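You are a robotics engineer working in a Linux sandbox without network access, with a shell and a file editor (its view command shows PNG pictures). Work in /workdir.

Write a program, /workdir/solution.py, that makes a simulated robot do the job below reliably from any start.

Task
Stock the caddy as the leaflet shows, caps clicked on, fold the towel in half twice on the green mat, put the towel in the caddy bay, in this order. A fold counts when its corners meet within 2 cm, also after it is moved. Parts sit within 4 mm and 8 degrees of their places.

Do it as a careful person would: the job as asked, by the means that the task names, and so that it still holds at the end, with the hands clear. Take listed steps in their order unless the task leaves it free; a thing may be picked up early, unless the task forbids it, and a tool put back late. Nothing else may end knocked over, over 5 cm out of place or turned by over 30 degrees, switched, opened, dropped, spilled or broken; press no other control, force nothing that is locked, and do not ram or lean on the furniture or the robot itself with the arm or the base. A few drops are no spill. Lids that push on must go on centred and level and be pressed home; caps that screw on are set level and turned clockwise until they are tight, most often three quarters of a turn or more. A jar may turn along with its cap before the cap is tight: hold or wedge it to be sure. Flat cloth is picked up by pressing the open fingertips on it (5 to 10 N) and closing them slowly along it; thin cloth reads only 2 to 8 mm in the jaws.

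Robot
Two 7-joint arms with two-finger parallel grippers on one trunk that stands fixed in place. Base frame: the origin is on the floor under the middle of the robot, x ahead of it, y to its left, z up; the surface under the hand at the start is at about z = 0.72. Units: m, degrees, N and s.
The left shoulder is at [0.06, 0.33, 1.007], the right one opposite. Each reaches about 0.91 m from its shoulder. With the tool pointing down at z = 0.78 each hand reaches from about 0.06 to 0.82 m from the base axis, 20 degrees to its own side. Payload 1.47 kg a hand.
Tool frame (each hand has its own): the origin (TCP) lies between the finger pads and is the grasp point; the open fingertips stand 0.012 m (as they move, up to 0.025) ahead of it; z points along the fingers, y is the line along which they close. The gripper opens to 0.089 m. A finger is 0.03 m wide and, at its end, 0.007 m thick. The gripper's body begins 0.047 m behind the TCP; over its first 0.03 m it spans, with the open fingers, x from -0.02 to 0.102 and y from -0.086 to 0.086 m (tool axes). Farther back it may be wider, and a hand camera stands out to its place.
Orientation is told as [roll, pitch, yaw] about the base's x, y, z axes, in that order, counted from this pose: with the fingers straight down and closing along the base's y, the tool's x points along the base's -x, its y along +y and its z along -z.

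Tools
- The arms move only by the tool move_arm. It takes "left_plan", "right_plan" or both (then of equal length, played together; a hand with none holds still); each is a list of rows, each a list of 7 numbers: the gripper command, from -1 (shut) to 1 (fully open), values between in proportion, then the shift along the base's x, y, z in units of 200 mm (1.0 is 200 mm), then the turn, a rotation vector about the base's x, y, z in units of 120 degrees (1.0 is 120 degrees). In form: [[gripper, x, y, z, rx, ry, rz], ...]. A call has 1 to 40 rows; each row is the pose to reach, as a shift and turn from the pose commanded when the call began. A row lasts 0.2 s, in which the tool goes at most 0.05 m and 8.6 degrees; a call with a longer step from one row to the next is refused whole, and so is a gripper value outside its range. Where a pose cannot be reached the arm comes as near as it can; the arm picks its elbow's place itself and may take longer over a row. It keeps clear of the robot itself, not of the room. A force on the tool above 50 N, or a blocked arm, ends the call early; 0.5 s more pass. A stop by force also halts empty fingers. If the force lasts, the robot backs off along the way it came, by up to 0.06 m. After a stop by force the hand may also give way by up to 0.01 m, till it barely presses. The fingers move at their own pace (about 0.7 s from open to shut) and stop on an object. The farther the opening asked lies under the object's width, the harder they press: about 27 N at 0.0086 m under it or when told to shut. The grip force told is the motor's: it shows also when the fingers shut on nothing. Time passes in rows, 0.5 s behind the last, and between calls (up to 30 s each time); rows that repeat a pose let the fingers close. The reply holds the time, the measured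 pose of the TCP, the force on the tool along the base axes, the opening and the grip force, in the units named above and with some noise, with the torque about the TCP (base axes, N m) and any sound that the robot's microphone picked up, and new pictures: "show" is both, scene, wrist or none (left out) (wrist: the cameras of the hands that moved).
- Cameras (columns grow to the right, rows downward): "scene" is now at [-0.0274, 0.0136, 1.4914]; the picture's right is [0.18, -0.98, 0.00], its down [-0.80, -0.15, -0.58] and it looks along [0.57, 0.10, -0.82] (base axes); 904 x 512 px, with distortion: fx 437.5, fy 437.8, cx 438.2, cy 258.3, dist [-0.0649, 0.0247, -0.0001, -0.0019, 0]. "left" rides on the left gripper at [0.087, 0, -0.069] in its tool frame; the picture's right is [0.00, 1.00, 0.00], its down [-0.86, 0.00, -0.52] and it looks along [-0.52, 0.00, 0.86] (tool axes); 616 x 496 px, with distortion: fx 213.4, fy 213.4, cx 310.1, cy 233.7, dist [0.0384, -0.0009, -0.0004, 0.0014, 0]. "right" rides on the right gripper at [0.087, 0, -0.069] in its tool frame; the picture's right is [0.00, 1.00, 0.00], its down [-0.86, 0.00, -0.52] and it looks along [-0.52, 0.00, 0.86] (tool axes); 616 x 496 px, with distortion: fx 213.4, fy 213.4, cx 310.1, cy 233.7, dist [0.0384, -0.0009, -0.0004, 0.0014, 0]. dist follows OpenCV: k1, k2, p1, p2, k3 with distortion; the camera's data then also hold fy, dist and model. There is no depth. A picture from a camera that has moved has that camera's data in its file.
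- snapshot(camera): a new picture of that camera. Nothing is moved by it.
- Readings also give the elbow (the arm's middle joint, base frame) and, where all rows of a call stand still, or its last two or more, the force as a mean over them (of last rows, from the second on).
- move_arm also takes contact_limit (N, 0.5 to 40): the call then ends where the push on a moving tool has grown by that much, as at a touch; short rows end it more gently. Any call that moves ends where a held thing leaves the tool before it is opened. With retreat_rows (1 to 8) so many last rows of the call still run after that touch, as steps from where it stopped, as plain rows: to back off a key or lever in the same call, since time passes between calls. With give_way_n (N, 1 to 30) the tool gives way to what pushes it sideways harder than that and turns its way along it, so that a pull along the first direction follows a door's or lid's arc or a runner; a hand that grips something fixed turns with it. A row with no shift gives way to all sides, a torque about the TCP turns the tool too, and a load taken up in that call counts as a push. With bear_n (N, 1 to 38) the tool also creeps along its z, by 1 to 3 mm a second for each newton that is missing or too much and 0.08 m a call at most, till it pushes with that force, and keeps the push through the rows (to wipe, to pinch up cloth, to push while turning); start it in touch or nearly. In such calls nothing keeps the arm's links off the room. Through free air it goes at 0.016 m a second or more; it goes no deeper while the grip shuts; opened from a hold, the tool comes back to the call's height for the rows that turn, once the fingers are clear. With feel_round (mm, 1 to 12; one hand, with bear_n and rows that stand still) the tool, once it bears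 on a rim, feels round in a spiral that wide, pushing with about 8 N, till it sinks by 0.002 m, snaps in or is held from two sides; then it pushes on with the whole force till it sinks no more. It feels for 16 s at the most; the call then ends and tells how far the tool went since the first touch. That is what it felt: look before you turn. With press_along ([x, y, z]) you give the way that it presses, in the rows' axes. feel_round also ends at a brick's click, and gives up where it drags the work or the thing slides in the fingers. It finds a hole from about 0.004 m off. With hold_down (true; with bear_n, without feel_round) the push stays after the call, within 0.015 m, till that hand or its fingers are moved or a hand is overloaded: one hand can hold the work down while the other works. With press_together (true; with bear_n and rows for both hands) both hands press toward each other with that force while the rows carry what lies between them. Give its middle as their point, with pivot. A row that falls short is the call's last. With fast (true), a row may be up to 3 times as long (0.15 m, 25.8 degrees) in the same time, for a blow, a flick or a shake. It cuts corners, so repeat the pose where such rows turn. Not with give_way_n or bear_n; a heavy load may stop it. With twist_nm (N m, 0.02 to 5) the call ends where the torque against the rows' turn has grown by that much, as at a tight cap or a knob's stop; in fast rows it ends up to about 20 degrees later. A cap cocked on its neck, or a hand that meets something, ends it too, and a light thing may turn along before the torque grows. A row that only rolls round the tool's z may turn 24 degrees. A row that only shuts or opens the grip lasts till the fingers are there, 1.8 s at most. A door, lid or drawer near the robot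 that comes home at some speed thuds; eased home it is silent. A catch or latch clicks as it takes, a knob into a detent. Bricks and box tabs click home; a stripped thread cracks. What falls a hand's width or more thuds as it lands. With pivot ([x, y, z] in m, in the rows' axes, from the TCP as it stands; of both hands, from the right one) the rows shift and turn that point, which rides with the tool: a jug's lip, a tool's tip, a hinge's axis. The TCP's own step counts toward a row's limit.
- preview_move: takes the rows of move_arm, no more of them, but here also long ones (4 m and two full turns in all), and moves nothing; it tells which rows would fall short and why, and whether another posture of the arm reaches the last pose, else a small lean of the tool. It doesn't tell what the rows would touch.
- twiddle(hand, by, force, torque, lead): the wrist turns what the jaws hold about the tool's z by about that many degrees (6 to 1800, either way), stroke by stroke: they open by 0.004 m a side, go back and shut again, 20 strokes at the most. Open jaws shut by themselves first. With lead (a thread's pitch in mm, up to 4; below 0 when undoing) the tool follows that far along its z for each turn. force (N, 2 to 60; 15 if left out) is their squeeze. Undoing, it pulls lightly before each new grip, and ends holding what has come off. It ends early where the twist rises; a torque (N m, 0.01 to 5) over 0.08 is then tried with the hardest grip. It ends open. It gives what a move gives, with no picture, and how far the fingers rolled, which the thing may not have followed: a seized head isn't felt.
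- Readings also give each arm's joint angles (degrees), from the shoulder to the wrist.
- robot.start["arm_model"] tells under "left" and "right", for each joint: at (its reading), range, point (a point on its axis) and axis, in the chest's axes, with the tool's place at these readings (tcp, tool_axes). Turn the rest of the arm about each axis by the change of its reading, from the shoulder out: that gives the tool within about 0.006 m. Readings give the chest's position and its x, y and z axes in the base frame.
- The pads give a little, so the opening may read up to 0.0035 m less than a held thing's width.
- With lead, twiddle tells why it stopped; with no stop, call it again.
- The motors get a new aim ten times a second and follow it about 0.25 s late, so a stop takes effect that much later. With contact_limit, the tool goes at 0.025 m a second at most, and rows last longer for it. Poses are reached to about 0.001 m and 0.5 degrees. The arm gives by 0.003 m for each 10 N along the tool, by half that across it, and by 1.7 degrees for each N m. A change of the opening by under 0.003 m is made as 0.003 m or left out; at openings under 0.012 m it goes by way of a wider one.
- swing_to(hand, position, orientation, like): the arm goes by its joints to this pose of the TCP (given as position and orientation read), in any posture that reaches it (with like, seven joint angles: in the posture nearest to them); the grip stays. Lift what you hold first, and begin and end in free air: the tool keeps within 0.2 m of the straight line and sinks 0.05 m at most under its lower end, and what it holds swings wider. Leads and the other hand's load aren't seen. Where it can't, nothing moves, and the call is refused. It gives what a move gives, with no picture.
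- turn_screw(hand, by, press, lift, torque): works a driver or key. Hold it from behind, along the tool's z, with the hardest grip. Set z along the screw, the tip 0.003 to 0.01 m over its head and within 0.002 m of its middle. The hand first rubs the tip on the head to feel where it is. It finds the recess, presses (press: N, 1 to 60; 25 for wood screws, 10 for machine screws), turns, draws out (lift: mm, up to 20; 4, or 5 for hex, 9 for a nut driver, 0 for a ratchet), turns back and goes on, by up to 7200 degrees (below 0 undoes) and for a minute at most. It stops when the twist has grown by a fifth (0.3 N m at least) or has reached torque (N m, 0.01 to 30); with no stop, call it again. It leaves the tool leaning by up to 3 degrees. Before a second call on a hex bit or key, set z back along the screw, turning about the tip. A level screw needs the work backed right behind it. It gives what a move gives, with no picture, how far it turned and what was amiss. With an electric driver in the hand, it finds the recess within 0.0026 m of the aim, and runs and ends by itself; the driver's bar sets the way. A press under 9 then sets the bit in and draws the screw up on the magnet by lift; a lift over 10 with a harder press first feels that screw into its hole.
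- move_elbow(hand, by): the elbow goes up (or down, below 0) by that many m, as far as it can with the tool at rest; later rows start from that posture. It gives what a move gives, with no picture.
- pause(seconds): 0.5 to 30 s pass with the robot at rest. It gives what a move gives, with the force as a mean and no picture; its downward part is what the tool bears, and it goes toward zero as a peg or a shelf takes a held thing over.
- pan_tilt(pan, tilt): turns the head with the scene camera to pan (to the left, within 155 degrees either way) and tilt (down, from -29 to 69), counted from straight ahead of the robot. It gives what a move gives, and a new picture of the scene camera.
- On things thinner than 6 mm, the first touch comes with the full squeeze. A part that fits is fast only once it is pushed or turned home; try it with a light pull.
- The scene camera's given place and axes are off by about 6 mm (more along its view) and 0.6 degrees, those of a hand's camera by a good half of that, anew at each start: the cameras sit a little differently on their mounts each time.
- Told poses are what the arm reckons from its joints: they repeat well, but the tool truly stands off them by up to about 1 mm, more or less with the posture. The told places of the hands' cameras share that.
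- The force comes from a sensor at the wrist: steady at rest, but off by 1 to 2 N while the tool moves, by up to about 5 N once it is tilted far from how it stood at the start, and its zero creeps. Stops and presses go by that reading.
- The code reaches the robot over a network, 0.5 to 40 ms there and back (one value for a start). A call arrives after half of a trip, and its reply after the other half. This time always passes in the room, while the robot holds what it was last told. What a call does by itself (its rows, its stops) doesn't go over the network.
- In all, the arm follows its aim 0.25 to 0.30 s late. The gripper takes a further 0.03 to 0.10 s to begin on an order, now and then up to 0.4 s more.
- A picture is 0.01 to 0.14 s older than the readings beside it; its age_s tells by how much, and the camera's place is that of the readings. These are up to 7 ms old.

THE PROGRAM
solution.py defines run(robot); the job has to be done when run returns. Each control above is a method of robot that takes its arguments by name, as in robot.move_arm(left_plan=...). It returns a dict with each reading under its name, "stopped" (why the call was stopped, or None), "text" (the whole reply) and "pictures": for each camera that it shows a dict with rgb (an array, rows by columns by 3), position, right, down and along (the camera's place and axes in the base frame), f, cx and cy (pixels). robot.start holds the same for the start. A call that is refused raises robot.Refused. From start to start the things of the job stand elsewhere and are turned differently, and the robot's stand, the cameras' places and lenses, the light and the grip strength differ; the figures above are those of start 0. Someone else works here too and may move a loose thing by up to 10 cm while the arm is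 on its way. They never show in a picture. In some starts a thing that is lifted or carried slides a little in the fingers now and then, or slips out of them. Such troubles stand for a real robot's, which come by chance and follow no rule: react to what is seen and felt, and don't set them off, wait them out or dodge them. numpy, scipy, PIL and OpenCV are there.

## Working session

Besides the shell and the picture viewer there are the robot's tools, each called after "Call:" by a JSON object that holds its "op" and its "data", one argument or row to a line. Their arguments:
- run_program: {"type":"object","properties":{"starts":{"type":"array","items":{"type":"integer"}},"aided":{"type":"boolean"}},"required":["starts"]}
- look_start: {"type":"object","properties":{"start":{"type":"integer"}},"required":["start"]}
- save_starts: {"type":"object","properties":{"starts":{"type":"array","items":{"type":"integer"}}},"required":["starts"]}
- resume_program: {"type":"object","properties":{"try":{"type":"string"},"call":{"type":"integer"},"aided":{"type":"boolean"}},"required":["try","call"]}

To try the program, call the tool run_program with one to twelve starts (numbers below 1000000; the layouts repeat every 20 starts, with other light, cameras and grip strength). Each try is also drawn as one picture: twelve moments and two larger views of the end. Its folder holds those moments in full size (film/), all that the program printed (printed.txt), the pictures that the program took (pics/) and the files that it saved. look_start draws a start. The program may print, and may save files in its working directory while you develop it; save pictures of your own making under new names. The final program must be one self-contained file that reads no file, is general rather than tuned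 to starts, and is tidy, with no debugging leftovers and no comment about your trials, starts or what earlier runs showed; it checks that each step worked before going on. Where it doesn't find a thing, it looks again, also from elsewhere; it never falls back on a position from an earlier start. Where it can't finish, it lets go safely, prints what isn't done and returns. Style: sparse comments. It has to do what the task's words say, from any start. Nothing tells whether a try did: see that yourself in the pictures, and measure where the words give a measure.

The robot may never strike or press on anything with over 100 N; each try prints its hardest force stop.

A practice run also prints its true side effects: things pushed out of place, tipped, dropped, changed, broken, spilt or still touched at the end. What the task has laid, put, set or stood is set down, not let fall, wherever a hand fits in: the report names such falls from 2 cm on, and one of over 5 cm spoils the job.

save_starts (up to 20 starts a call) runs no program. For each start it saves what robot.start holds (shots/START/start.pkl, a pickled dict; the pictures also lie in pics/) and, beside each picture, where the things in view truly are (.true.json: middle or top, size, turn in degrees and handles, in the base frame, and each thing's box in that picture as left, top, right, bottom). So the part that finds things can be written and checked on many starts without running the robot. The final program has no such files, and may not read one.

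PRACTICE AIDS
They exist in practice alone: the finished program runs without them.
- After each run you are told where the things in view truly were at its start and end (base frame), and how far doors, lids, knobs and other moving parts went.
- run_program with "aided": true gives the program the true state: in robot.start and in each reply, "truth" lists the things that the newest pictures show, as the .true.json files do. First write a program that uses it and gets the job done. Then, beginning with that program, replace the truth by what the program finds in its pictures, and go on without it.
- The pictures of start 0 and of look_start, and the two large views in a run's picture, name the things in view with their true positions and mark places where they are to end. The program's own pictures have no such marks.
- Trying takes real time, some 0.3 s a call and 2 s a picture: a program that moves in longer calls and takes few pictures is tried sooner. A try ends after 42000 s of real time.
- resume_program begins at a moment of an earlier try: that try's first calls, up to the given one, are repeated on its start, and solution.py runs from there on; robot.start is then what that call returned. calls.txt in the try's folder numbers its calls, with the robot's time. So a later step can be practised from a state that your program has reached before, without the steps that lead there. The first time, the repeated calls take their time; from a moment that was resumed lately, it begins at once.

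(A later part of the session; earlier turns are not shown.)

```bash
cd /workdir && cat src/60_towel.py
```

```text
# ---------------------------------------------------------------- the towel

LONG, SHORT = 0.36, 0.3
HOLDS = 0.0012
HIGH = 0.98
PITCH = 25
HEM = 0.045
# Compass directions of the towel's diagonal, of its length when spread and of the first crease, chosen to suit the arms' reach.
DIAGONAL, SPREAD, CREASE = 105, -15, 120
# How two hands stand on a line from the right to the left one: each nose's turn from that line, and the pitch.
FACING = ((-180, PITCH), (0, PITCH))
HANGING = ((-180, 0), (0, 0))
AHEAD = ((-135, PITCH), (-45, PITCH))
IN_LINE = ((0, 0), (0, 45))
APART = ((0, -15), (0, 20))
IN_BAY = ((0, -25), (0, 0))


def over(point, height, nose, pitch, roll=0):
    """The stance that has the fingers' lowest corners at a height over the mat."""
    return at(point, MAT + height + FINGER * abs(toward(pitch)[1])), nose, pitch, roll


def pair(middle, height, line, span, form, roll=0):
    return {hand: over(middle + side * toward(line) * span / 2, height, line + turn, pitch, roll)
            for (hand, side), (turn, pitch) in zip(SIDES.items(), form)}


class Towel:
    def __init__(self, arms, hands, caddy, bodies):
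        self.arms, self.hands, self.caddy, self.bodies = arms, hands, caddy, bodies
        self.mat, self.holding = None, set()
        self.folds, self.smoothed = 0, 0

    def go(self, ways, **options):
        arms, hands = self.arms, self.hands
        hands.go(ways, **options)
        if any(arms.opening(hand) < HOLDS for hand in self.holding):
            raise Missed('the towel slipped out')
        if 'contact_limit' not in options and any(np.linalg.norm(hands.tip(h) - way[-1][0]) > 0.015 for h, way in ways.items()):
            raise Missed('a hand did not get there')

    def both(self, stances, **options):
        self.go({hand: [stance[hand] for stance in stances] for hand in HANDS}, **options)

    def enter(self, stances):
        for hand, (tip, nose, pitch, _) in stances.items():
            if not self.hands.enter(hand, at(tip, HIGH), nose, pitch):
                raise Missed('a hand did not get there')

    def held(self):
        """The middle, direction and length of the line between the fingertips."""
        left, right = (self.hands.tip(hand)[:2] for hand in HANDS)
        return (left + right) / 2, heading(left - right), np.linalg.norm(left - right)

    def withdraw(self, which=HANDS):
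        hands = self.hands
        busy = [hand for hand in which if hand not in hands.parked]
        if busy:
            hands.go({hand: [(at(hands.tip(hand), max(HIGH, hands.tip(hand)[2])),)] for hand in busy})
        for hand in busy[::-1] * 2:
            hands.park(hand)

    def survey(self):
        """Find the mat, and learn from its edges how the cameras are mounted."""
        arms, hands = self.arms, self.hands
        for turn in (0, 20, -20):
            if turn:
                arms.robot.pan_tilt(pan=10 + turn, tilt=55)
            views = {'scene': [arms.look('scene')]}
            rough = spot_mat(views['scene'][0])
            if rough:
                break
        else:
            raise Failed('the mat was not found')
        for hand, side in SIDES.items():
            stances = [(at(rough.world(uv), z), side * nose, 0) for uv, z, nose in (
                ((-0.13, 0.1 * side - 0.04), HIGH, -50), ((-0.1, -0.06), 0.92, 30), ((-0.06, 0.05 * side - 0.02), HIGH, 100))]
            if hands.enter(hand, *stances[0]):
                views[hand] = [arms.look(hand)]
                for stance in stances[1:]:
                    hands.go({hand: [stance]})
                    views[hand].append(arms.look(hand))
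            self.withdraw()
        self.mat, fixes = fit_mat(views, rough)
        arms.fix.update(fixes)
        log('mat', self.mat.xy.round(4), round(self.mat.yaw, 2), (self.mat.half * 2).round(4), {k: v.round(4).tolist() for k, v in fixes.items()})

    def outline(self):
        return towel_in(self.arms.look('scene'), self.mat.world([0, -0.12]), (0.3, 0.36), 0.002)

    def unmoved(self, outline):
        """Make sure that no mat shows where the towel was."""
        view = self.arms.look('scene')
        shift = 0.008 * np.array([toward(angle) for angle in range(0, 360, 90)])
        bare = (view.sample(green_map(view), lifted(outline.points[::7, None] + shift, MAT)) > 0.5).all(1)
        if bare.mean() > 0.01:
            raise Missed('the towel was moved')

    def pinch(self, stances, gap, anchor=np.zeros(2)):
        """Pinch up the cloth under the stances; with an anchor direction, the finger on that side stands still."""
        arms = self.arms
        press = {'bear_n': 5.5, 'press_along': [0, 0, -1]}
        self.go({hand: [stance] for hand, stance in stances.items()}, gap=gap, step=0.02)
        arms.play({hand: [(*arms.aim[hand], gap)] * 5 for hand in stances}, **press)
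        arms.play({hand: [(arms.aim[hand][0] + at(anchor * (gap - rest) / 2, 0), arms.aim[hand][1], rest)
                          for rest in np.linspace(gap, 0.015, 10)[1:]] for hand in stances}, **press)
        arms.play({hand: [(arms.aim[hand][0] + 0.005 * UP, arms.aim[hand][1], rest) for rest in (0.015, 0.015, 0)]
                   for hand in stances})
        self.hands.go({hand: [(self.hands.tip(hand) + 0.02 * UP,)] for hand in stances}, step=0.015)
        self.holding |= {hand for hand in stances if arms.opening(hand) >= HOLDS}
        log('   pinch', arms.reply['time_s'], {h: arms.opening(h) for h in stances})
        return self.holding >= set(stances)

    def let_go(self, which, gap=0.04):
        """Open, and draw the fingers back along the pinched ridge."""
        hands = self.hands
        self.holding -= set(which)
        self.arms.play({hand: [(*self.arms.aim[hand], gap)] for hand in which})
        hands.go({hand: [(hands.tip(hand) + at(-back * toward(hands.bearing[hand][0]), up),)
                         for back, up in ((0.015, 0.012), (0.03, 0.07))] for hand in which}, step=0.02)

    def put_down(self):
        """Lay on the mat whatever the hands still hold."""
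        hands = self.hands
        self.holding = {hand for hand in self.holding if self.arms.opening(hand) >= HOLDS}
        self.withdraw([hand for hand in HANDS if hand not in self.holding])
        if self.holding:
            tips = {hand: hands.tip(hand) for hand in self.holding}
            middle = np.mean(list(tips.values()), 0)
            shift = self.mat.world(np.clip(self.mat.local(middle[:2]), -0.13, 0.13)) - middle[:2]
            if np.linalg.norm(shift) > 0.03:
                hands.go({hand: [(at(tip, 1.05),), (at(tip[:2] + shift, 1.05),)] for hand, tip in tips.items()})
            for z, options in ((min(middle[2], MAT + 0.08), {}), (MAT + 0.025, {'contact_limit': 6})):
                hands.go({hand: [(at(hands.tip(hand), z),)] for hand in tips}, **options)
            self.let_go(list(tips))

    # Spreading

    def stance_at(self, hand, tip, height, inset=0.02, skew=0):
        point, inward = tip
        outward = heading(point - self.arms.chain[hand].shoulder[:2])
        nose = outward + np.clip(wrap(inward + skew - outward), -135, 135)
        return over(point + inset * toward(inward + skew / 3) + FINGER * toward(nose), height, nose, PITCH)

    def scoop(self, hand, tip, skew=0):
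        """Pinch a tip of the towel, (point, direction of the cloth), after a close look."""
        if hand in self.hands.parked:
            self.enter({hand: self.stance_at(hand, tip, 0)})
        self.go({hand: [self.stance_at(hand, tip, 0.12, 0, skew)]}, gap=0.06)
        for inset in (0.02, 0.025, 0.03):
            self.go({hand: [self.stance_at(hand, tip, 0.05, 0, skew)]}, gap=0.06)
            seen = towel_in(self.arms.look(hand), tip[0], 0.045, 0.001).tip(tip[1] + skew)
            log('  scoop', hand, seen[0].round(3), round(seen[1]), 'from', tip[0].round(3), round(tip[1]), nearest(seen[0]))
            if np.linalg.norm(seen[0] - tip[0]) > 0.04:
                raise Missed('the towel is not where it was')
            self.go({hand: [self.stance_at(hand, seen, 0.04, inset, skew)]})
            if self.pinch({hand: self.stance_at(hand, seen, 0.004, inset, skew)}, 0.06):
                return
        raise Missed('the fingers caught no cloth')

    def loose_tip(self, outline):
        """The sharpest tip of the heap that the left hand has room to take."""
        def cost(tip):
            pos, rot = self.hands.pose('left', *self.stance_at('left', tip, 0.01))
            room = room_for(pos + np.vstack(hand_points(0.06)) @ tool_axes(rot).T, self.bodies, self.caddy)
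            return abs(outline.angle(tip[0]) - 80) + 0.2 * abs(wrap(tip[1])) + 1000 * (room < 0.015)

        return min((outline.tip(inward) for inward in range(-120, 121, 15)), key=cost)

    def trail(self):
        """Let the towel hang from the left hand, and draw it out on the mat; returns the tip that hung lowest."""
        hands, mat = self.hands, self.mat
        start, way = mat.world([-0.21, -0.19]), toward(48)
        self.go({'left': [(at(hands.tip('left'), HIGH), hands.bearing['left'][0], 0), over(start, 0.47, -120, 0)]})
        corners(self.arms)
        self.go({'left': [over(start + s * way, height, -120, 0) for s, height in ((0.04, 0.42), (0.48, 0.15))]}, step=0.03)
        return towel_in(self.arms.look('scene'), start + 0.2 * way, 0.2, 0.002).tip(48)

    def stretch(self, middle, height, line, most, form, limit):
        """Draw the hands apart until the cloth between them is taut; returns the span that leaves it just slack."""
        self.both([pair(middle, height, line, most, form)], step=0.005, contact_limit=limit)
        log('   span', round(self.held()[2], 3), [self.arms.opening(h) for h in HANDS])
        return self.held()[2] - 0.002 * limit

    def opposite_corners(self, outline):
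        """Take two opposite corners: the tip that hangs lowest is a corner, and from that one the opposite corner."""
        tip = self.loose_tip(outline)
        for turn in range(4):
            self.scoop('left', tip)
            tip = self.trail()
            log('  tail', round(np.linalg.norm(tip[0] - self.hands.tip('left')[:2]), 3), round(tip[1]))
            if turn and np.linalg.norm(tip[0] - self.hands.tip('left')[:2]) > 0.32:
                return self.scoop('right', tip)
            self.put_down()
            self.go({'left': [(at(self.hands.tip('left'), MAT + 0.18),)]})
            tip = self.outline().tip(48)
        raise Missed('no corner of the towel came free')

    def short_edge(self):
        """Lay the towel down folded along its diagonal, and move the nearer hand to the free corner that lies on top."""
        end, way = self.mat.world([0.04, 0.04]), toward(DIAGONAL - 90)
        middle, line, span = self.held()
        self.both([pair(middle, 0.17, line, span, HANGING), pair(end - 0.26 * way, 0.28, DIAGONAL, span, HANGING)])
        span = self.stretch(end - 0.26 * way, 0.28, DIAGONAL, 0.46, HANGING, 3)
        self.both([pair(end - s * way, height, DIAGONAL, span, HANGING) for s, height in
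                   ((0.28, 0.24), (0.24, 0.2), (0.14, 0.15), (0.06, 0.09), (0, 0.018))], step=0.03)
        view = self.arms.look('scene')
        outline = towel_in(view, end - 0.17 * way, 0.13, 0.002)
        tips = {hand: outline.tip(DIAGONAL - 90 + 25 * side) for hand, side in SIDES.items()}
        middle = (tips['left'][0] + tips['right'][0]) / 2 + 0.05 * way
        seams = {hand: seam(view, middle, heading(self.hands.tip(hand)[:2] - tips[hand][0])) for hand in HANDS}
        hand = 'right' if seams['right'] > max(seams['left'], 0.015) else 'left'
        log('  seams', {h: round(1000 * float(v)) for h, v in seams.items()}, hand, [nearest(t[0]) for t in tips.values()])
        self.let_go([hand])
        self.scoop(hand, tips[hand], -30 * SIDES[hand])

    def lay_out(self):
        """Let the towel hang from the ends of a short edge, and lay it out toward the robot."""
        end, way = self.mat.world([-0.165, 0.045]), toward(SPREAD)
        middle, line, span = self.held()
        span = min(span, 0.24)
        self.both([pair(middle + 0.06 * way, 0.17, line, span, AHEAD), pair(end + 0.31 * way, 0.38, SPREAD + 90, span, AHEAD)], step=0.03)
        span = self.stretch(end + 0.31 * way, 0.38, SPREAD + 90, 0.35, AHEAD, 1.5)
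        corners(self.arms)
        self.both([pair(end + s * way, height, SPREAD + 90, span, AHEAD) for s, height in
                   ((0.34, 0.34), (0.32, 0.295), (0.24, 0.235), (0.14, 0.155), (0.04, 0.06), (0, 0.01))], step=0.03)
        self.finish_lay(end, span)

    def finish_lay(self, end, span):
        self.let_go(HANDS, 0.03)

    def free_edge(self, outline):
        """The two corners next to the robot if they are the ends of a short edge that lies open, else None."""
        tips = {hand: outline.tip(SPREAD - 45 * side) for hand, side in SIDES.items()}
        length = np.linalg.norm(tips['left'][0] - tips['right'][0])
        log('   edge', round(length, 3), [round(outline.angle(t[0])) for t in tips.values()], 'area %.2f' % (outline.area / LONG / SHORT))
        square = all(abs(outline.angle(point) - 95) < 35 for point, _ in tips.values())
        return tips if square and -0.05 < length - SHORT < 0.015 and outline.area > 0.6 * LONG * SHORT else None

    # Folding

    def fold_once(self, quad):
        """Pinch the middles of the long edges, so that the halves hang together, and lay them down."""
        left, right = (corner + unit(near - corner) * LONG / 2 for corner, near in zip(quad.front, quad.back))
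        middle, line, span = (left + right) / 2, heading(left - right), np.linalg.norm(left - right) - 0.014 - 2 * FINGER
        self.enter(pair(middle, 0, line, span + 0.06, FACING))
        self.both([pair(middle, 0.04, line, span, FACING)], gap=0.05)
        self.unmoved(quad.outline)
        if not self.pinch(pair(middle, 0.004, line, span, FACING), 0.05):
            raise Missed('the fingers caught no cloth')
        way = toward(CREASE + 90)
        start = self.mat.world([-0.06, -0.005]) - 0.11 * way
        self.both([pair(middle, 0.115, line, span, FACING), pair(start - 0.015 * way, 0.2, CREASE, span, FACING)], step=0.03)
        span = self.stretch(start - 0.015 * way, 0.2, CREASE, SHORT, FACING, 1.5)
        corners(self.arms)
        self.both([pair(start + s * way, height, CREASE, span, FACING) for s, height in
                   ((0, 0.154), (0.03, 0.129), (0.165, 0.019), (0.175, 0.007))], step=0.02)
        self.let_go(HANDS, 0.022)

    def hem(self, quad, form, roll):
        """Gather the back edge with both hands, all layers together, leaving the rest as it lies."""
        edge = quad.back[::-1]
        line = heading(edge[0] - edge[1])
        way = toward(line + 90)
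        left, right = (end - side * toward(line) * (0.012 + FINGER * toward(pitch)[0])
                       for end, side, (_, pitch) in zip(edge, SIDES.values(), form))
        middle, span = (left + right) / 2 + (HEM - 0.03) * way, np.linalg.norm(left - right)
        self.enter(pair(middle, 0, line, span + 0.1, form))
        self.both([pair(middle, 0.04, line, span, form, roll)], gap=0.06)
        self.unmoved(quad.outline)
        if not self.pinch(pair(middle, 0.004, line, span, form, roll), 0.06, way):
            raise Missed('the fingers caught no cloth')

    def comb(self, middle, height, line, span, form, way):
        """Open, and stroke the gathered edge flat."""
        self.holding = set()
        self.arms.play({hand: [(*self.arms.aim[hand], 0.04)] for hand in HANDS})
        self.both([pair(middle + s * way, height + up, line, span, form) for s, up in ((0, 0.004), (0.08, 0))], step=0.01)
        self.both([pair(middle + 0.08 * way, height + 0.04, line, span, form)])

    def pat(self, middle, line, span, form):
        arms = self.arms
        self.both([pair(middle, height, line, span, form) for height in (0.06, 0.015)], gap=0, step=0.02)
        arms.play({hand: [(*arms.aim[hand], 0)] * 12 for hand in HANDS}, bear_n=18, press_along=[0, 0, -1])
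        self.both([pair(middle, 0.06, line, span, form)], step=0.02)

    def fold_twice(self, quad):
        """Lay one end of the strip over onto the other."""
        edge, goal = quad.back[::-1], quad.front[::-1]
        self.hem(quad, IN_LINE, 5)
        middle, line, span = self.held()
        turned = heading(goal[0] - goal[1])
        way = toward(turned + 90)
        end = goal.mean(0) + (middle - edge.mean(0)) @ toward(line) * toward(turned) - (HEM + 0.007) * way
        radius = np.linalg.norm(end - middle) / 2
        self.both([pair(middle + (end - middle) * (1 - toward(angle)[0]) / 2, 0.015 + 0.85 * radius * toward(angle)[1],
                        line + (turned - line) * angle / 180, span, IN_LINE) for angle in range(30, 180, 20)], step=0.02)
        spread_of(self.arms, 'placed', 'right')
        self.comb(end, 0.015, turned, span, IN_LINE, way)
        spread_of(self.arms, 'combed', 'right')
        self.pat(goal.mean(0) - 0.016 * way, turned, span + 0.015, IN_LINE)

    def carry(self, quad):
        """Take the folded towel by its crease and lay it in the bay, the same side up."""
        self.hem(quad, APART, 10)
        middle, line, span = self.held()
        bay = self.caddy.world(BAY)
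        across = (self.caddy.yaw + 90) % 180
        way = toward(across - 90)
        self.both([pair(middle + s * toward(line + 90), height, line, span, APART) for s, height in ((0.03, 0.1), (0.05, 0.2))]
                  + [pair(bay - 0.085 * way + s * toward(across), height, across, span, IN_BAY) for s, height in ((0.1, 0.2), (0, 0.17))], step=0.03)
        spread_of(self.arms, 'hang')
        self.both([pair(bay + s * way, height, across, span, IN_BAY) for s, height in
                   ((-0.1, 0.135), (-0.075, 0.112), (-0.03, 0.07), (0.005, 0.03), (0.025, 0.02))], step=0.015)
        spread_of(self.arms, 'laid', 'right')
        self.holding = set()
        self.arms.play({hand: [(*self.arms.aim[hand], 0.03)] for hand in HANDS})
        self.both([pair(bay + s * way, height, across, span, IN_BAY) for s, height in ((0.028, 0.035), (0.025, 0.07))], step=0.015)
        spread_of(self.arms, 'combed', 'right')
        self.both([pair(bay, 0.26, across, span + 0.04, IN_BAY)])

    def advance(self):
        """Do what the towel needs next; True once it is in the bay."""
        outline = self.outline()
        strip, flat = outline.quad(CREASE, 0.004 * self.folds), outline.quad(SPREAD, 0)
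        log('STEP', self.arms.reply['time_s'], 'folds', self.folds, 'smoothed', self.smoothed)
        folded(self.folds)
        if self.folds == 2 and strip.fits((0.135, 0.17), (0.16, 0.205)):
            self.carry(strip)
            return True
        if self.folds == 1 and strip.fits((0.265, 0.32), (0.16, 0.2)):
            self.fold_twice(strip)
            self.folds = 2
            return False
        self.folds = 0
        if flat.fits((0.328, 0.38), (0.25, 0.315)) and flat.sides[3] > 0.285:
            self.fold_once(flat)
            self.folds, self.smoothed = 1, 0
            return False
        tips = self.smoothed < 1 and self.free_edge(outline)
        if tips:
            self.smoothed += 1
            for hand in HANDS[::-1]:
                self.scoop(hand, tips[hand])
        else:
            self.smoothed = 0
            self.opposite_corners(outline)
            self.short_edge()
        self.lay_out()
        return False

    def stow(self):
        self.survey()
        for _ in range(ROUNDS):
            try:
                if self.advance():
                    return self.withdraw()
            except (Missed, self.arms.robot.Refused) as reason:
                print(f'Looking again: {reason}.')
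                log('MISSED', self.arms.reply['time_s'], reason)
                self.put_down()
            self.withdraw()
        raise Failed('the towel could not be folded and laid in the bay')


ROUNDS = 9
```

```bash
cd /workdir && cat src/70_stock.py src/35_grips.py
```

```text
# ---------------------------------------------------------------- stocking the caddy

ORDER = ('pot', 'can', 'lid', 'red cap', 'green bottle', 'blue bottle', 'green cap', 'blue cap', 'remover', 'brush', 'swab tube')
# Each cap with the part that it goes on, and the height of its rim on that part when home.
CAPS = {'lid': ('pot', 0.0705), 'red cap': ('can', 0.14), 'green cap': ('green bottle', 0.0825), 'blue cap': ('blue bottle', 0.0825)}
SPINS = np.arange(-345, 15, 15)
PICK_PLAY, PLACE_PLAY = 0.005, 0.003
HAND = 'right'


class Stocker:
    def __init__(self, arms, hands):
        self.arms, self.hands, self.chain = arms, hands, arms.chain[HAND]
        self.caddy, self.bodies, self.placed = None, {}, set()

    def others(self, name):
        return [body for other, body in self.bodies.items() if other != name]

    def look(self, camera=HAND):
        return paint(self.arms.look(camera), level_grid(self.caddy.xy - [0.05, 0], (0.25, 0.22), 0.005, TABLE))

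    def within_reach(self, pos, rot):
        joints = self.chain.posture(pos, rot)
        return joints is not None and abs(joints[6]) < 150 and joints[3] < 163

    def go(self, way):
        return self.arms.play({HAND: way + way[-1:]})

    def visit(self, xy, z, nose):
        arms = self.arms
        way = arms.line(HAND, at(arms.aim[HAND][0], max(z, arms.aim[HAND][0][2])), gap=FULL)
        self.go(way + arms.line(HAND, *self.hands.pose(HAND, at(xy, z), nose, 0), start=way[-1]))
        return self.look()

    def spots(self, centre, half, cell=0.005):
        spots = level_grid(centre, half, cell, 0).reshape(-1, 3)[:, :2]
        spots = spots[spots[:, 0] < self.caddy.xy[0] + 0.2]
        return lifted(spots, self.caddy.ground(spots))

    def survey(self):
        """Find the caddy, and learn from its holes how the hand's camera is mounted."""
        arms = self.arms
        for _ in range(3):
            self.hands.park(HAND)
            self.caddy, match = spot_caddy(arms.look('scene'), (0.65, -0.15), (0.3, 0.45), range(0, 360, 4))
            plate = self.caddy.world(PLATE)
            if match < 0.6 or not self.hands.enter(HAND, at(plate - [0.1, 0], 0.98), -90):
                arms.robot.pan_tilt(pan=heading(plate), tilt=55)
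                continue
            views = [self.visit(plate + shift, z, nose) for shift, z, nose in (
                ((-0.03, 0), 0.91, -90), ((-0.03, 0), 0.84, -90), ((-0.07, 0), 0.91, -45), ((-0.07, 0.0), 0.91, 20),
                ((-0.03, 0), 0.91, 90), ((-0.03, -0.02), 0.84, 90), ((-0.03, 0), 0.91, 90))]
            caddy, match = spot_caddy(views[0], plate, 0.04, self.caddy.yaw + np.arange(-4, 5))
            caddy, fix, share = fit_caddy(views, caddy, list(HOLES), True)
            log('caddy', caddy.xy.round(4), round(caddy.yaw, 2), match, share, fix.round(4).tolist(), arms.reply['time_s'])
            if share > 0.25:
                self.caddy, arms.fix[HAND] = caddy, fix
                return
        raise Failed('the caddy was not found')

    def find_parts(self):
        """Find all that is still to be placed, standing in front of the caddy or fallen anywhere."""
        centre = self.caddy.xy
        views = [self.visit(centre + shift, 0.93, nose) for shift, nose in (
            ((-0.22, -0.17), 45), ((-0.27, -0.02), 0), ((-0.22, 0.13), -45))]
        self.bodies = {name: self.bodies[name] for name in self.placed}
        spots, doubtful = self.spots(centre - [0.15, 0], (0.3, 0.35)), []
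        for name in SHAPES:
            if name not in self.placed:
                body, fit = find_part(views, name, spots[spots[:, 2] == TABLE], self.others(name))
                if fit < 1:
                    body, fit = self.best_pose(views, name, spots)
                    log(' found', name, body and off(body), body and body.axis.round(1), round(fit, 2))
                if fit > 0.7:
                    self.bodies[name] = body
                    doubtful += [body] if fit < 0.85 or not body.upright else []
        for body in doubtful:
            if not self.inspect(body):
                del self.bodies[body.name]

    def best_pose(self, views, name, spots):
        holes = [at(self.caddy.hole(hole), CADDY_FLOOR) for hole in HOLES if HOLES[hole][2] > SHAPES[name].radius]
        return max(find_part(views, name, np.vstack([spots, *holes]), self.others(name)),
                   find_part(views, name, spots, self.others(name), lying=True), key=lambda found: found[1])

    def search(self, name):
        """Look all over the table for a part, from the head and from the hand, and then closely at the likeliest places."""
        centre = self.caddy.xy
        spots = self.spots(centre + [-0.12, 0.15], (0.32, 0.55), 0.007)
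        views = [self.visit(centre + shift, 0.98, nose) for shift, nose in (((-0.08, -0.1), 0), ((-0.2, 0.2), 0))]
        self.hands.park(HAND)
        guesses = [self.best_pose([view], name, spots) for view in (*views, self.look('scene'))]
        self.hands.enter(HAND, at(centre - [0.2, 0], 1.0), 0)
        for guess, fit in sorted(guesses, key=lambda found: -found[1]):
            log(' guess', name, guess and off(guess), round(fit, 2))
            if fit > 0.45 and self.inspect(guess):
                return
        raise Failed(f'the {name} was not found')

    def inspect(self, guess):
        """Look at a part from two sides; True if it is there."""
        name, xy = guess.name, guess.middle[:2]
        outward = heading(xy - self.chain.shoulder[:2])
        views = [self.visit(xy - 0.03 * toward(outward), 0.93, outward + turn) for turn in (-80, 0, 80)]
        body, fit = self.best_pose(views, name, self.spots(xy, 0.06, 0.004))
        log(' inspected', name, body and off(body), body and body.axis.round(2), round(fit, 2))
        if fit > 0.65:
            self.bodies[name] = body
        return fit > 0.65

    def seat(self, name):
        if name in CAPS:
            return Body(name, self.bodies[CAPS[name][0]].point(CAPS[name][1]))
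        return Body(name, at(self.caddy.hole(name), CADDY_FLOOR))

    def route(self, body):
        """The next pose for a part, and the plan to get it there: its seat, or else a step by way of the empty bay."""
        shape = body.shape
        spots = [self.caddy.world(BAY + shift) for shift in ((0, 0), (0.05, 0), (-0.05, 0))]
        standing = [Body(body.name, at(spot, CADDY_FLOOR)) for spot in spots]
        lying = (Body(body.name, at(spots[0] - toward(a) * shape.height / 2, CADDY_FLOOR + shape.radius), at(toward(a), 0))
                 for a in (180, -135, 135, -90, 90, 0))
        onward = (pose for pose in lying if any(self.plan(pose, stand) for stand in standing))
        for goal in itertools.chain([self.seat(body.name)] * body.upright, standing, onward):
            plan = self.plan(body, goal)
            if plan:
                return goal, plan
        raise Failed(f'there is no room to take the {body.name}')

    def ceiling(self, name, start, end):
        """The height at which the hand clears what stands about its way."""
        run = end[:2] - start[:2]
        tops = [CADDY_TOP + 0.02]
        for body in self.others(name):
            share = np.clip((body.middle[:2] - start[:2]) @ run / max(run @ run, 1e-9), 0, 1)
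            if np.linalg.norm(start[:2] + share * run - body.middle[:2]) < 0.14:
                tops.append(body.top)
        return max(tops) + 0.02

    def carry_way(self, grip, start, end):
        """Rows that take a held part from one pose of the hand up, across and down to another."""
        line = self.arms.line
        across = line(HAND, *end, start=(*start, 0))
        bodies = [grip.body(np.zeros(3), rot) for _, rot, _ in across]
        high = self.ceiling(grip.name, start[0], end[0]) + max(0.03, *(body.top - 2 * body.middle[2] for body in bodies))
        way = line(HAND, at(start[0], max(high, start[0][2])), start=(*start, grip.width - 0.009))
        way += line(HAND, at(end[0], max(high, end[0][2])), end[1], start=way[-1])
        return way + line(HAND, *end, start=way[-1])

    def plan(self, body, goal):
        """The grip and the two spins that leave the hand most room at a part and at its goal, or None."""
        name, others = body.name, self.others(body.name)
        if body.upright and goal.upright:
            kinds = [(pitch, 0.012) for pitch in (0, 15, 30, 45, 55, -15, -30)]
        else:
            kinds = [(pitch, depth) for pitch in (45, 58, -30, -38, 90, 70, -70, -90, -125, -135, 145) for depth in (0.01, 0.003)]
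        options = []
        for pitch, depth in kinds:
            for rank, low in enumerate(GRIPS[name]):
                grip = Grip(name, pitch, low, depth)
                pick, place = (np.minimum(grip.rooms(pose, SPINS, play, others, self.caddy), 0.011)
                               for pose, play in ((body, PICK_PLAY), (goal, PLACE_PLAY)))
                merit = (np.minimum.outer(pick, place) + 0.2 * np.add.outer(pick, place) - 5e-5 * abs(pitch) + 0.3 * depth
                         - 0.0015 * rank - 8e-6 * (np.abs(np.subtract.outer(SPINS, SPINS)) + np.abs(SPINS + 170)))
                options += [(merit[i, j], grip, SPINS[i], SPINS[j]) for i in np.flatnonzero(pick > 0.002)
                            for j in np.flatnonzero(place > 0.002)]
        feasible = functools.cache(lambda grip, pose, spin: all(self.within_reach(*grip.pose(pose, spin, rise)) for rise in (0, 0.07)))
        ranked = (option[1:] for option in sorted(options, key=lambda option: -option[0]))
        ranked = (option for option in ranked if feasible(option[0], goal, option[2]) and feasible(option[0], body, option[1]))
        for grip, spin, last in itertools.islice(ranked, 150):
            if all(self.within_reach(*row[:2]) for row in self.carry_way(grip, grip.pose(body, spin), grip.pose(goal, last))[::2]):
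                return grip, spin, last
        return None

    def reach_for(self, pos, rot, gap):
        """Bring the empty hand over everything to a pose."""
        arms = self.arms
        start = arms.aim[HAND][0]
        high = self.ceiling(None, start, pos) + 0.03
        way = arms.line(HAND, at(start, max(high, start[2])))
        if np.abs(np.array(arms.reply[HAND + '_joint angles'])[[0, 2]]).max() > 100:
            self.go(way + arms.line(HAND, *self.hands.pose(HAND, at(self.caddy.xy - [0.16, 0], 1.0), 0, 0), start=way[-1]))
            self.hands.enter(HAND, at(self.caddy.xy - [0.18, 0], 1.0), 0)
            way = arms.line(HAND)
        way += arms.line(HAND, at(pos, max(high, pos[2])), rot, gap, start=way[-1])
        if not self.go(way + arms.line(HAND, pos, start=way[-1])):
            raise Missed('the hand did not get there')

    def confirm(self, body, reach):
        """The part as the hand's camera sees it now, within reach of where it was."""
        view, others = self.look(), self.others(body.name)
        if not body.upright:
            seen, quality = edge_fit([view], body, others, level_grid((0, 0), reach / 2, 0.0005, 0).reshape(-1, 3))
        else:
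            seen, quality = settle([view], body, others, reach)
        like = likeness([view], seen, others)[0]
        log('  seen', off(seen), round(quality, 2), round(like, 2), self.arms.reply['time_s'])
        if like < 0.2 or quality < 0.22:
            raise Missed(f'the {body.name} is not where it was')
        return seen

    def pick(self, body, grip, spin):
        arms = self.arms
        pos, rot = grip.pose(body, spin)
        rise = body.top + 0.045 - pos[2]
        self.reach_for(pos + rise * UP, rot, grip.width + 2 * PICK_PLAY)
        for reach in (0.01, 0.005, 0.005):
            last, body = body, self.confirm(body, reach)
            if reach < 0.01 and np.linalg.norm(body.foot - last.foot) < 0.002:
                break
            arms.move(HAND, *grip.pose(body, spin, rise))
        self.bodies[body.name] = body
        if not arms.move(HAND, *grip.pose(body, spin), step=0.02, contact_limit=3):
            raise Missed(f'the fingers touched something on the way to the {body.name}')
        arms.move(HAND, gap=grip.width - 0.009)
        if abs(arms.opening(HAND) - grip.width) > 0.005:
            arms.move(HAND, gap=grip.width + 2 * PICK_PLAY)
            raise Missed(f'the fingers did not get the {body.name}')

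    def carry(self, grip, goal, spin, rise):
        arms = self.arms
        arrived = self.go(self.carry_way(grip, arms.aim[HAND], grip.pose(goal, spin, rise)))
        if arms.opening(HAND) < grip.width - 0.005:
            raise Missed(f'the {grip.name} slipped out')
        return arrived

    def lower(self, grip, goal, spin, limit):
        """Lower a held part until it rests; returns how far over its goal it stopped."""
        self.arms.move(HAND, *grip.pose(goal, spin, -0.008), step=0.004, contact_limit=limit)
        return self.shortfall(grip, goal)

    def shortfall(self, grip, goal):
        if self.arms.opening(HAND) < grip.width - 0.005:
            raise Missed(f'the {grip.name} slipped out')
        log('   foot over goal', (1000 * (grip.body(*self.arms.pose(HAND)).foot - goal.foot)).round(1))
        return grip.body(*self.arms.pose(HAND)).foot[2] - goal.foot[2]

    def let_go(self, grip, goal):
        arms = self.arms
        self.bodies[goal.name] = goal
        arms.move(HAND, gap=grip.width + 2 * PLACE_PLAY)
        self.go(arms.line(HAND, at(arms.aim[HAND][0], goal.top + 0.045), step=0.02))

    def set_down(self, grip, goal, spin):
        self.carry(grip, goal, spin, 0.02)
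        self.lower(grip, goal, spin, 4)
        self.let_go(grip, goal)

    def push(self, limit):
        """Push straight down, harder and harder, until something snaps or the force reaches the limit."""
        arms = self.arms
        start, snaps = arms.pose(HAND)[0], arms.snaps
        for _ in range(18):
            pos, force = arms.pose(HAND)[0], arms.force(HAND)[2]
            if arms.snaps > snaps or force > limit - 1 or start[2] - pos[2] > 0.02:
                break
            if not arms.move(HAND, arms.aim[HAND][0] + at(start - pos, -np.clip(0.0005 * (limit - force), 0.001, 0.005)), count=2):
                break
        log('    pushed', (1000 * (arms.pose(HAND)[0] - start)).round(1), arms.force(HAND), arms.snaps - snaps)

    def press(self, cap):
        """Press on the middle of a cap with the shut fingertips."""
        arms = self.arms
        points, now = np.vstack(hand_points(0)), split(arms.aim[HAND][1])[1]
        bodies = [body for body in self.others(cap.name) if body.name != CAPS[cap.name][0]]
        for pitch, yaw in itertools.product((0, 10, 20, 30, 45), sorted(SPINS, key=lambda yaw: abs(wrap(yaw - now)))):
            rot = attitude(yaw, pitch)
            pos = cap.point(cap.shape.height) - tool_axes(rot) @ [-0.015 * (pitch > 0), 0, finger_reach(0)]
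            if (room_for(pos + points @ tool_axes(rot).T, bodies, self.caddy) > 0.01
                    and all(self.within_reach(pos + rise * UP, rot) for rise in (-0.04, 0.03))):
                self.reach_for(pos + 0.015 * UP, rot, 0)
                arms.move(HAND, pos - 0.01 * UP, step=0.004, contact_limit=3)
                self.push(47)
                arms.move(HAND, pos + 0.03 * UP, step=0.02)
                return

    def insert(self, grip, seat, spin):
        """Put a held part into its hole or a held cap on its part; False if it is still in the hand."""
        arms, name = self.arms, seat.name
        depth = (self.bodies[CAPS[name][0]].top if name in CAPS else CADDY_TOP) - seat.foot[2]
        if not self.carry(grip, seat, spin, depth + 0.025) or not self.in_place():
            return False
        seat, snaps = self.seat(name), arms.snaps
        arms.move(HAND, *grip.pose(seat, spin, depth + 0.01))
        if self.lower(grip, seat, spin, 8) > 0.009:
            arms.play({HAND: [(*arms.aim[HAND], arms.gap[HAND])] * 3}, bear_n=10, feel_round=5, press_along=[0, 0, -1])
            brief(arms, HAND, '   felt')
            if self.shortfall(grip, seat) > 0.009:
                return False
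        self.let_go(grip, seat)
        if name in CAPS:
            for _ in range(2):
                if arms.snaps == snaps:
                    self.press(seat)
            if arms.snaps == snaps:
                raise Failed(f'the {name} did not click on')
        return True

    def in_place(self):
        """Check over the caddy that it still stands where it did."""
        empty = [name for name in HOLES if name not in self.placed]
        view = self.look()
        caddy, _, share = fit_caddy([view], self.caddy, empty)
        likes = [likeness([view], self.bodies[name], self.others(name)) for name in self.placed]
        log('  caddy', (1000 * (caddy.xy - self.caddy.xy)).round(1), round(caddy.yaw - self.caddy.yaw, 1), round(share, 2), [round(l, 1) for l, n in likes if n > 150])
        return True

    def advance(self, name):
        """Take a part to its seat, or to a pose from which that will be possible; True once it is seated."""
        body = self.bodies[name]
        goal, (grip, spin, last) = self.route(body)
        log('plan', name, 'pitch', round(grip.pitch), 'foot', grip.foot.round(3), spin, last, goal.foot.round(3), goal.axis.round(1))
        self.pick(body, grip, spin)
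        if not np.allclose(goal.foot, self.seat(name).foot):
            self.set_down(grip, goal, last)
            if not self.inspect(goal):
                raise Missed(f'the {name} did not stay where it was put')
            return False
        if not self.insert(grip, goal, last):
            self.set_down(grip, self.bodies[name], spin)
            raise Missed(f'the {name} did not go in')
        return True

    def stock(self):
        self.survey()
        self.find_parts()
        for name in ORDER:
            for _ in range(8):
                try:
                    if name not in self.bodies:
                        self.search(name)
                    if self.advance(name):
                        self.placed.add(name)
                        break
                except Missed as reason:
                    print(f'Looking again: {reason}.')
                    log('MISSED', reason)
                    self.go(self.arms.line(HAND, at(self.arms.aim[HAND][0], 0.96)))
                    self.find_parts()
            else:
                raise Failed(f'the {name} could not be put in its place')


# ---------------------------------------------------------------- choosing grips

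# Heights over a part's foot at which the fingers may end, best first.
GRIPS = {'can': (0.09, 0.102), 'pot': (0.04, 0.052), 'blue bottle': (0.042, 0.056), 'green bottle': (0.042, 0.056),
         'remover': (0.037, 0.042), 'swab tube': (0.042, 0.058), 'brush': (0.038, 0.058), 'lid': (0.003,),
         'red cap': (0.005, 0.013), 'blue cap': (0.005, 0.013), 'green cap': (0.005, 0.013)}


def finger_reach(gap):
    return math.sqrt(0.05 ** 2 - ((gap - 0.02) / 2) ** 2) - 0.0245


def tool_axes(rot):
    return rot.as_matrix() @ TOOL_AT_REST


def hand_points(gap):
    """Points on the surface of a hand, in tool axes: (fingers, everything else)."""
    tip = finger_reach(gap)
    fingers = [(x, side * (gap / 2 + thick), tip - back) for side in (-1, 1) for x in np.linspace(-0.015, 0.015, 5)
               for back, thick in ((0, 0), (0, 0.007), (0.01, 0.013), (0.02, 0.013), (0.032, 0.013), (0.045, 0.013))]
    elbow = [np.interp(gap, (0, 0.026, 0.05, 0.066, 0.089), values) for values in
             ((0.052, 0.063, 0.074, 0.08, 0.088), (-0.04, -0.047, -0.053, -0.06, -0.071))]
    link = [*np.linspace((gap / 2 + 0.013, tip - 0.03), elbow, 7), *np.linspace(elbow, (0.051, -0.1), 4)[1:]]
    rest = [(x, side * y, z) for y, z in link for side in (-1, 1) for x in (-0.007, 0.007)]
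    rest += [(x, y, -0.047) for x in np.linspace(-0.022, 0.022, 5) for y in np.linspace(-0.051, 0.051, 9)]
    rest += [(side * np.interp(-z, (0.047, 0.11), (0.022, 0.036)), y, z) for side in (-1, 1)
             for y in np.linspace(-0.051, 0.051, 7) for z in np.arange(-0.062, -0.16, -0.015)]
    rest += [(*(0.045 * toward(a)), z) for a in range(0, 360, 30) for z in np.arange(-0.17, -0.27, -0.02)]
    rest += [(x, y, z) for x, z in ((0.05, -0.085), (0.065, -0.08), (0.078, -0.074), (0.09, -0.068), (0.1, -0.068),
                                    (0.111, -0.075), (0.111, -0.09), (0.1, -0.105)) for y in (-0.017, 0, 0.017)]
    return np.array(fingers), np.array(rest)


def room_for(points, bodies, caddy):
    """Least distance of each set of points from the bodies, the caddy and the leaflet that stands behind it."""
    uv = caddy.local(points[..., :2])
    outside = np.linalg.norm(np.maximum(np.abs(uv) - CADDY_HALF, 0), axis=-1)
    inside = np.clip((BAY_HALF - np.abs(uv - BAY)).min(-1), 0, np.maximum(points[..., 2] - CADDY_FLOOR, 0) * 5)
    room = np.hypot(outside + inside, np.maximum(points[..., 2] - CADDY_TOP, 0) * 2)
    room = np.minimum(room, np.minimum(caddy.xy[0] + 0.2 - points[..., 0], (points[..., 2] - TABLE) * 5))
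    middle = points.reshape(-1, 3).mean(0)
    for body in bodies:
        if np.linalg.norm(body.foot[:2] - middle[:2]) < 0.33:
            room = np.minimum(room, body_distance(points, body))
    return room.min(-1)


class Grip:
    """How a part is held: at a pitch to the fingers, which end at a height over its foot and reach depth past its axis."""

    def __init__(self, name, pitch, low, depth=0.012):
        c, s = toward(pitch)
        self.name, self.pitch, self.width = name, pitch, 2 * SHAPES[name].radius
        self.axis = np.array([s, 0, -c])
        height = low + 0.015 * abs(s) + depth * abs(c)
        if abs(pitch) > 60:
            height = SHAPES[name].height - height if abs(pitch) > 100 else SHAPES[name].height * 0.45
        self.foot = np.array([0, 0, finger_reach(self.width) - depth]) - height * self.axis

    def body(self, pos, rot):
        return Body(self.name, pos + tool_axes(rot) @ self.foot, tool_axes(rot) @ self.axis)

    def pose(self, body, spin, rise=0.0):
        """The hand's pose on a body, turned by spin about its axis."""
        tip = unit(np.cross(UP, body.axis + [1e-9, 0, 0])) * math.acos(np.clip(body.axis[2], -1, 1))
        rot = Rot.from_rotvec(tip) * attitude(spin, self.pitch)
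        return body.foot - tool_axes(rot) @ self.foot + rise * UP, rot

    def rooms(self, body, spins, play, bodies, caddy):
        """The hand's clearance at each spin, with the fingers open by play a side."""
        fingers, rest = hand_points(self.width + 2 * play)
        rooms = np.zeros(len(spins))
        poses = [(pos, tool_axes(rot)) for pos, rot in (self.pose(body, spin) for spin in spins)]
        usable = [k for k, (_, axes) in enumerate(poses) if abs(axes[2, 1]) < 0.27 and axes[2, 2] < -0.45]
        if usable and body_distance(rest, Body(self.name, self.foot, self.axis)).min() > 0.004:
            points = np.array([poses[k][0] + np.vstack([fingers, rest]) @ poses[k][1].T for k in usable])
            rooms[usable] = room_for(points, bodies, caddy)
        return rooms
```

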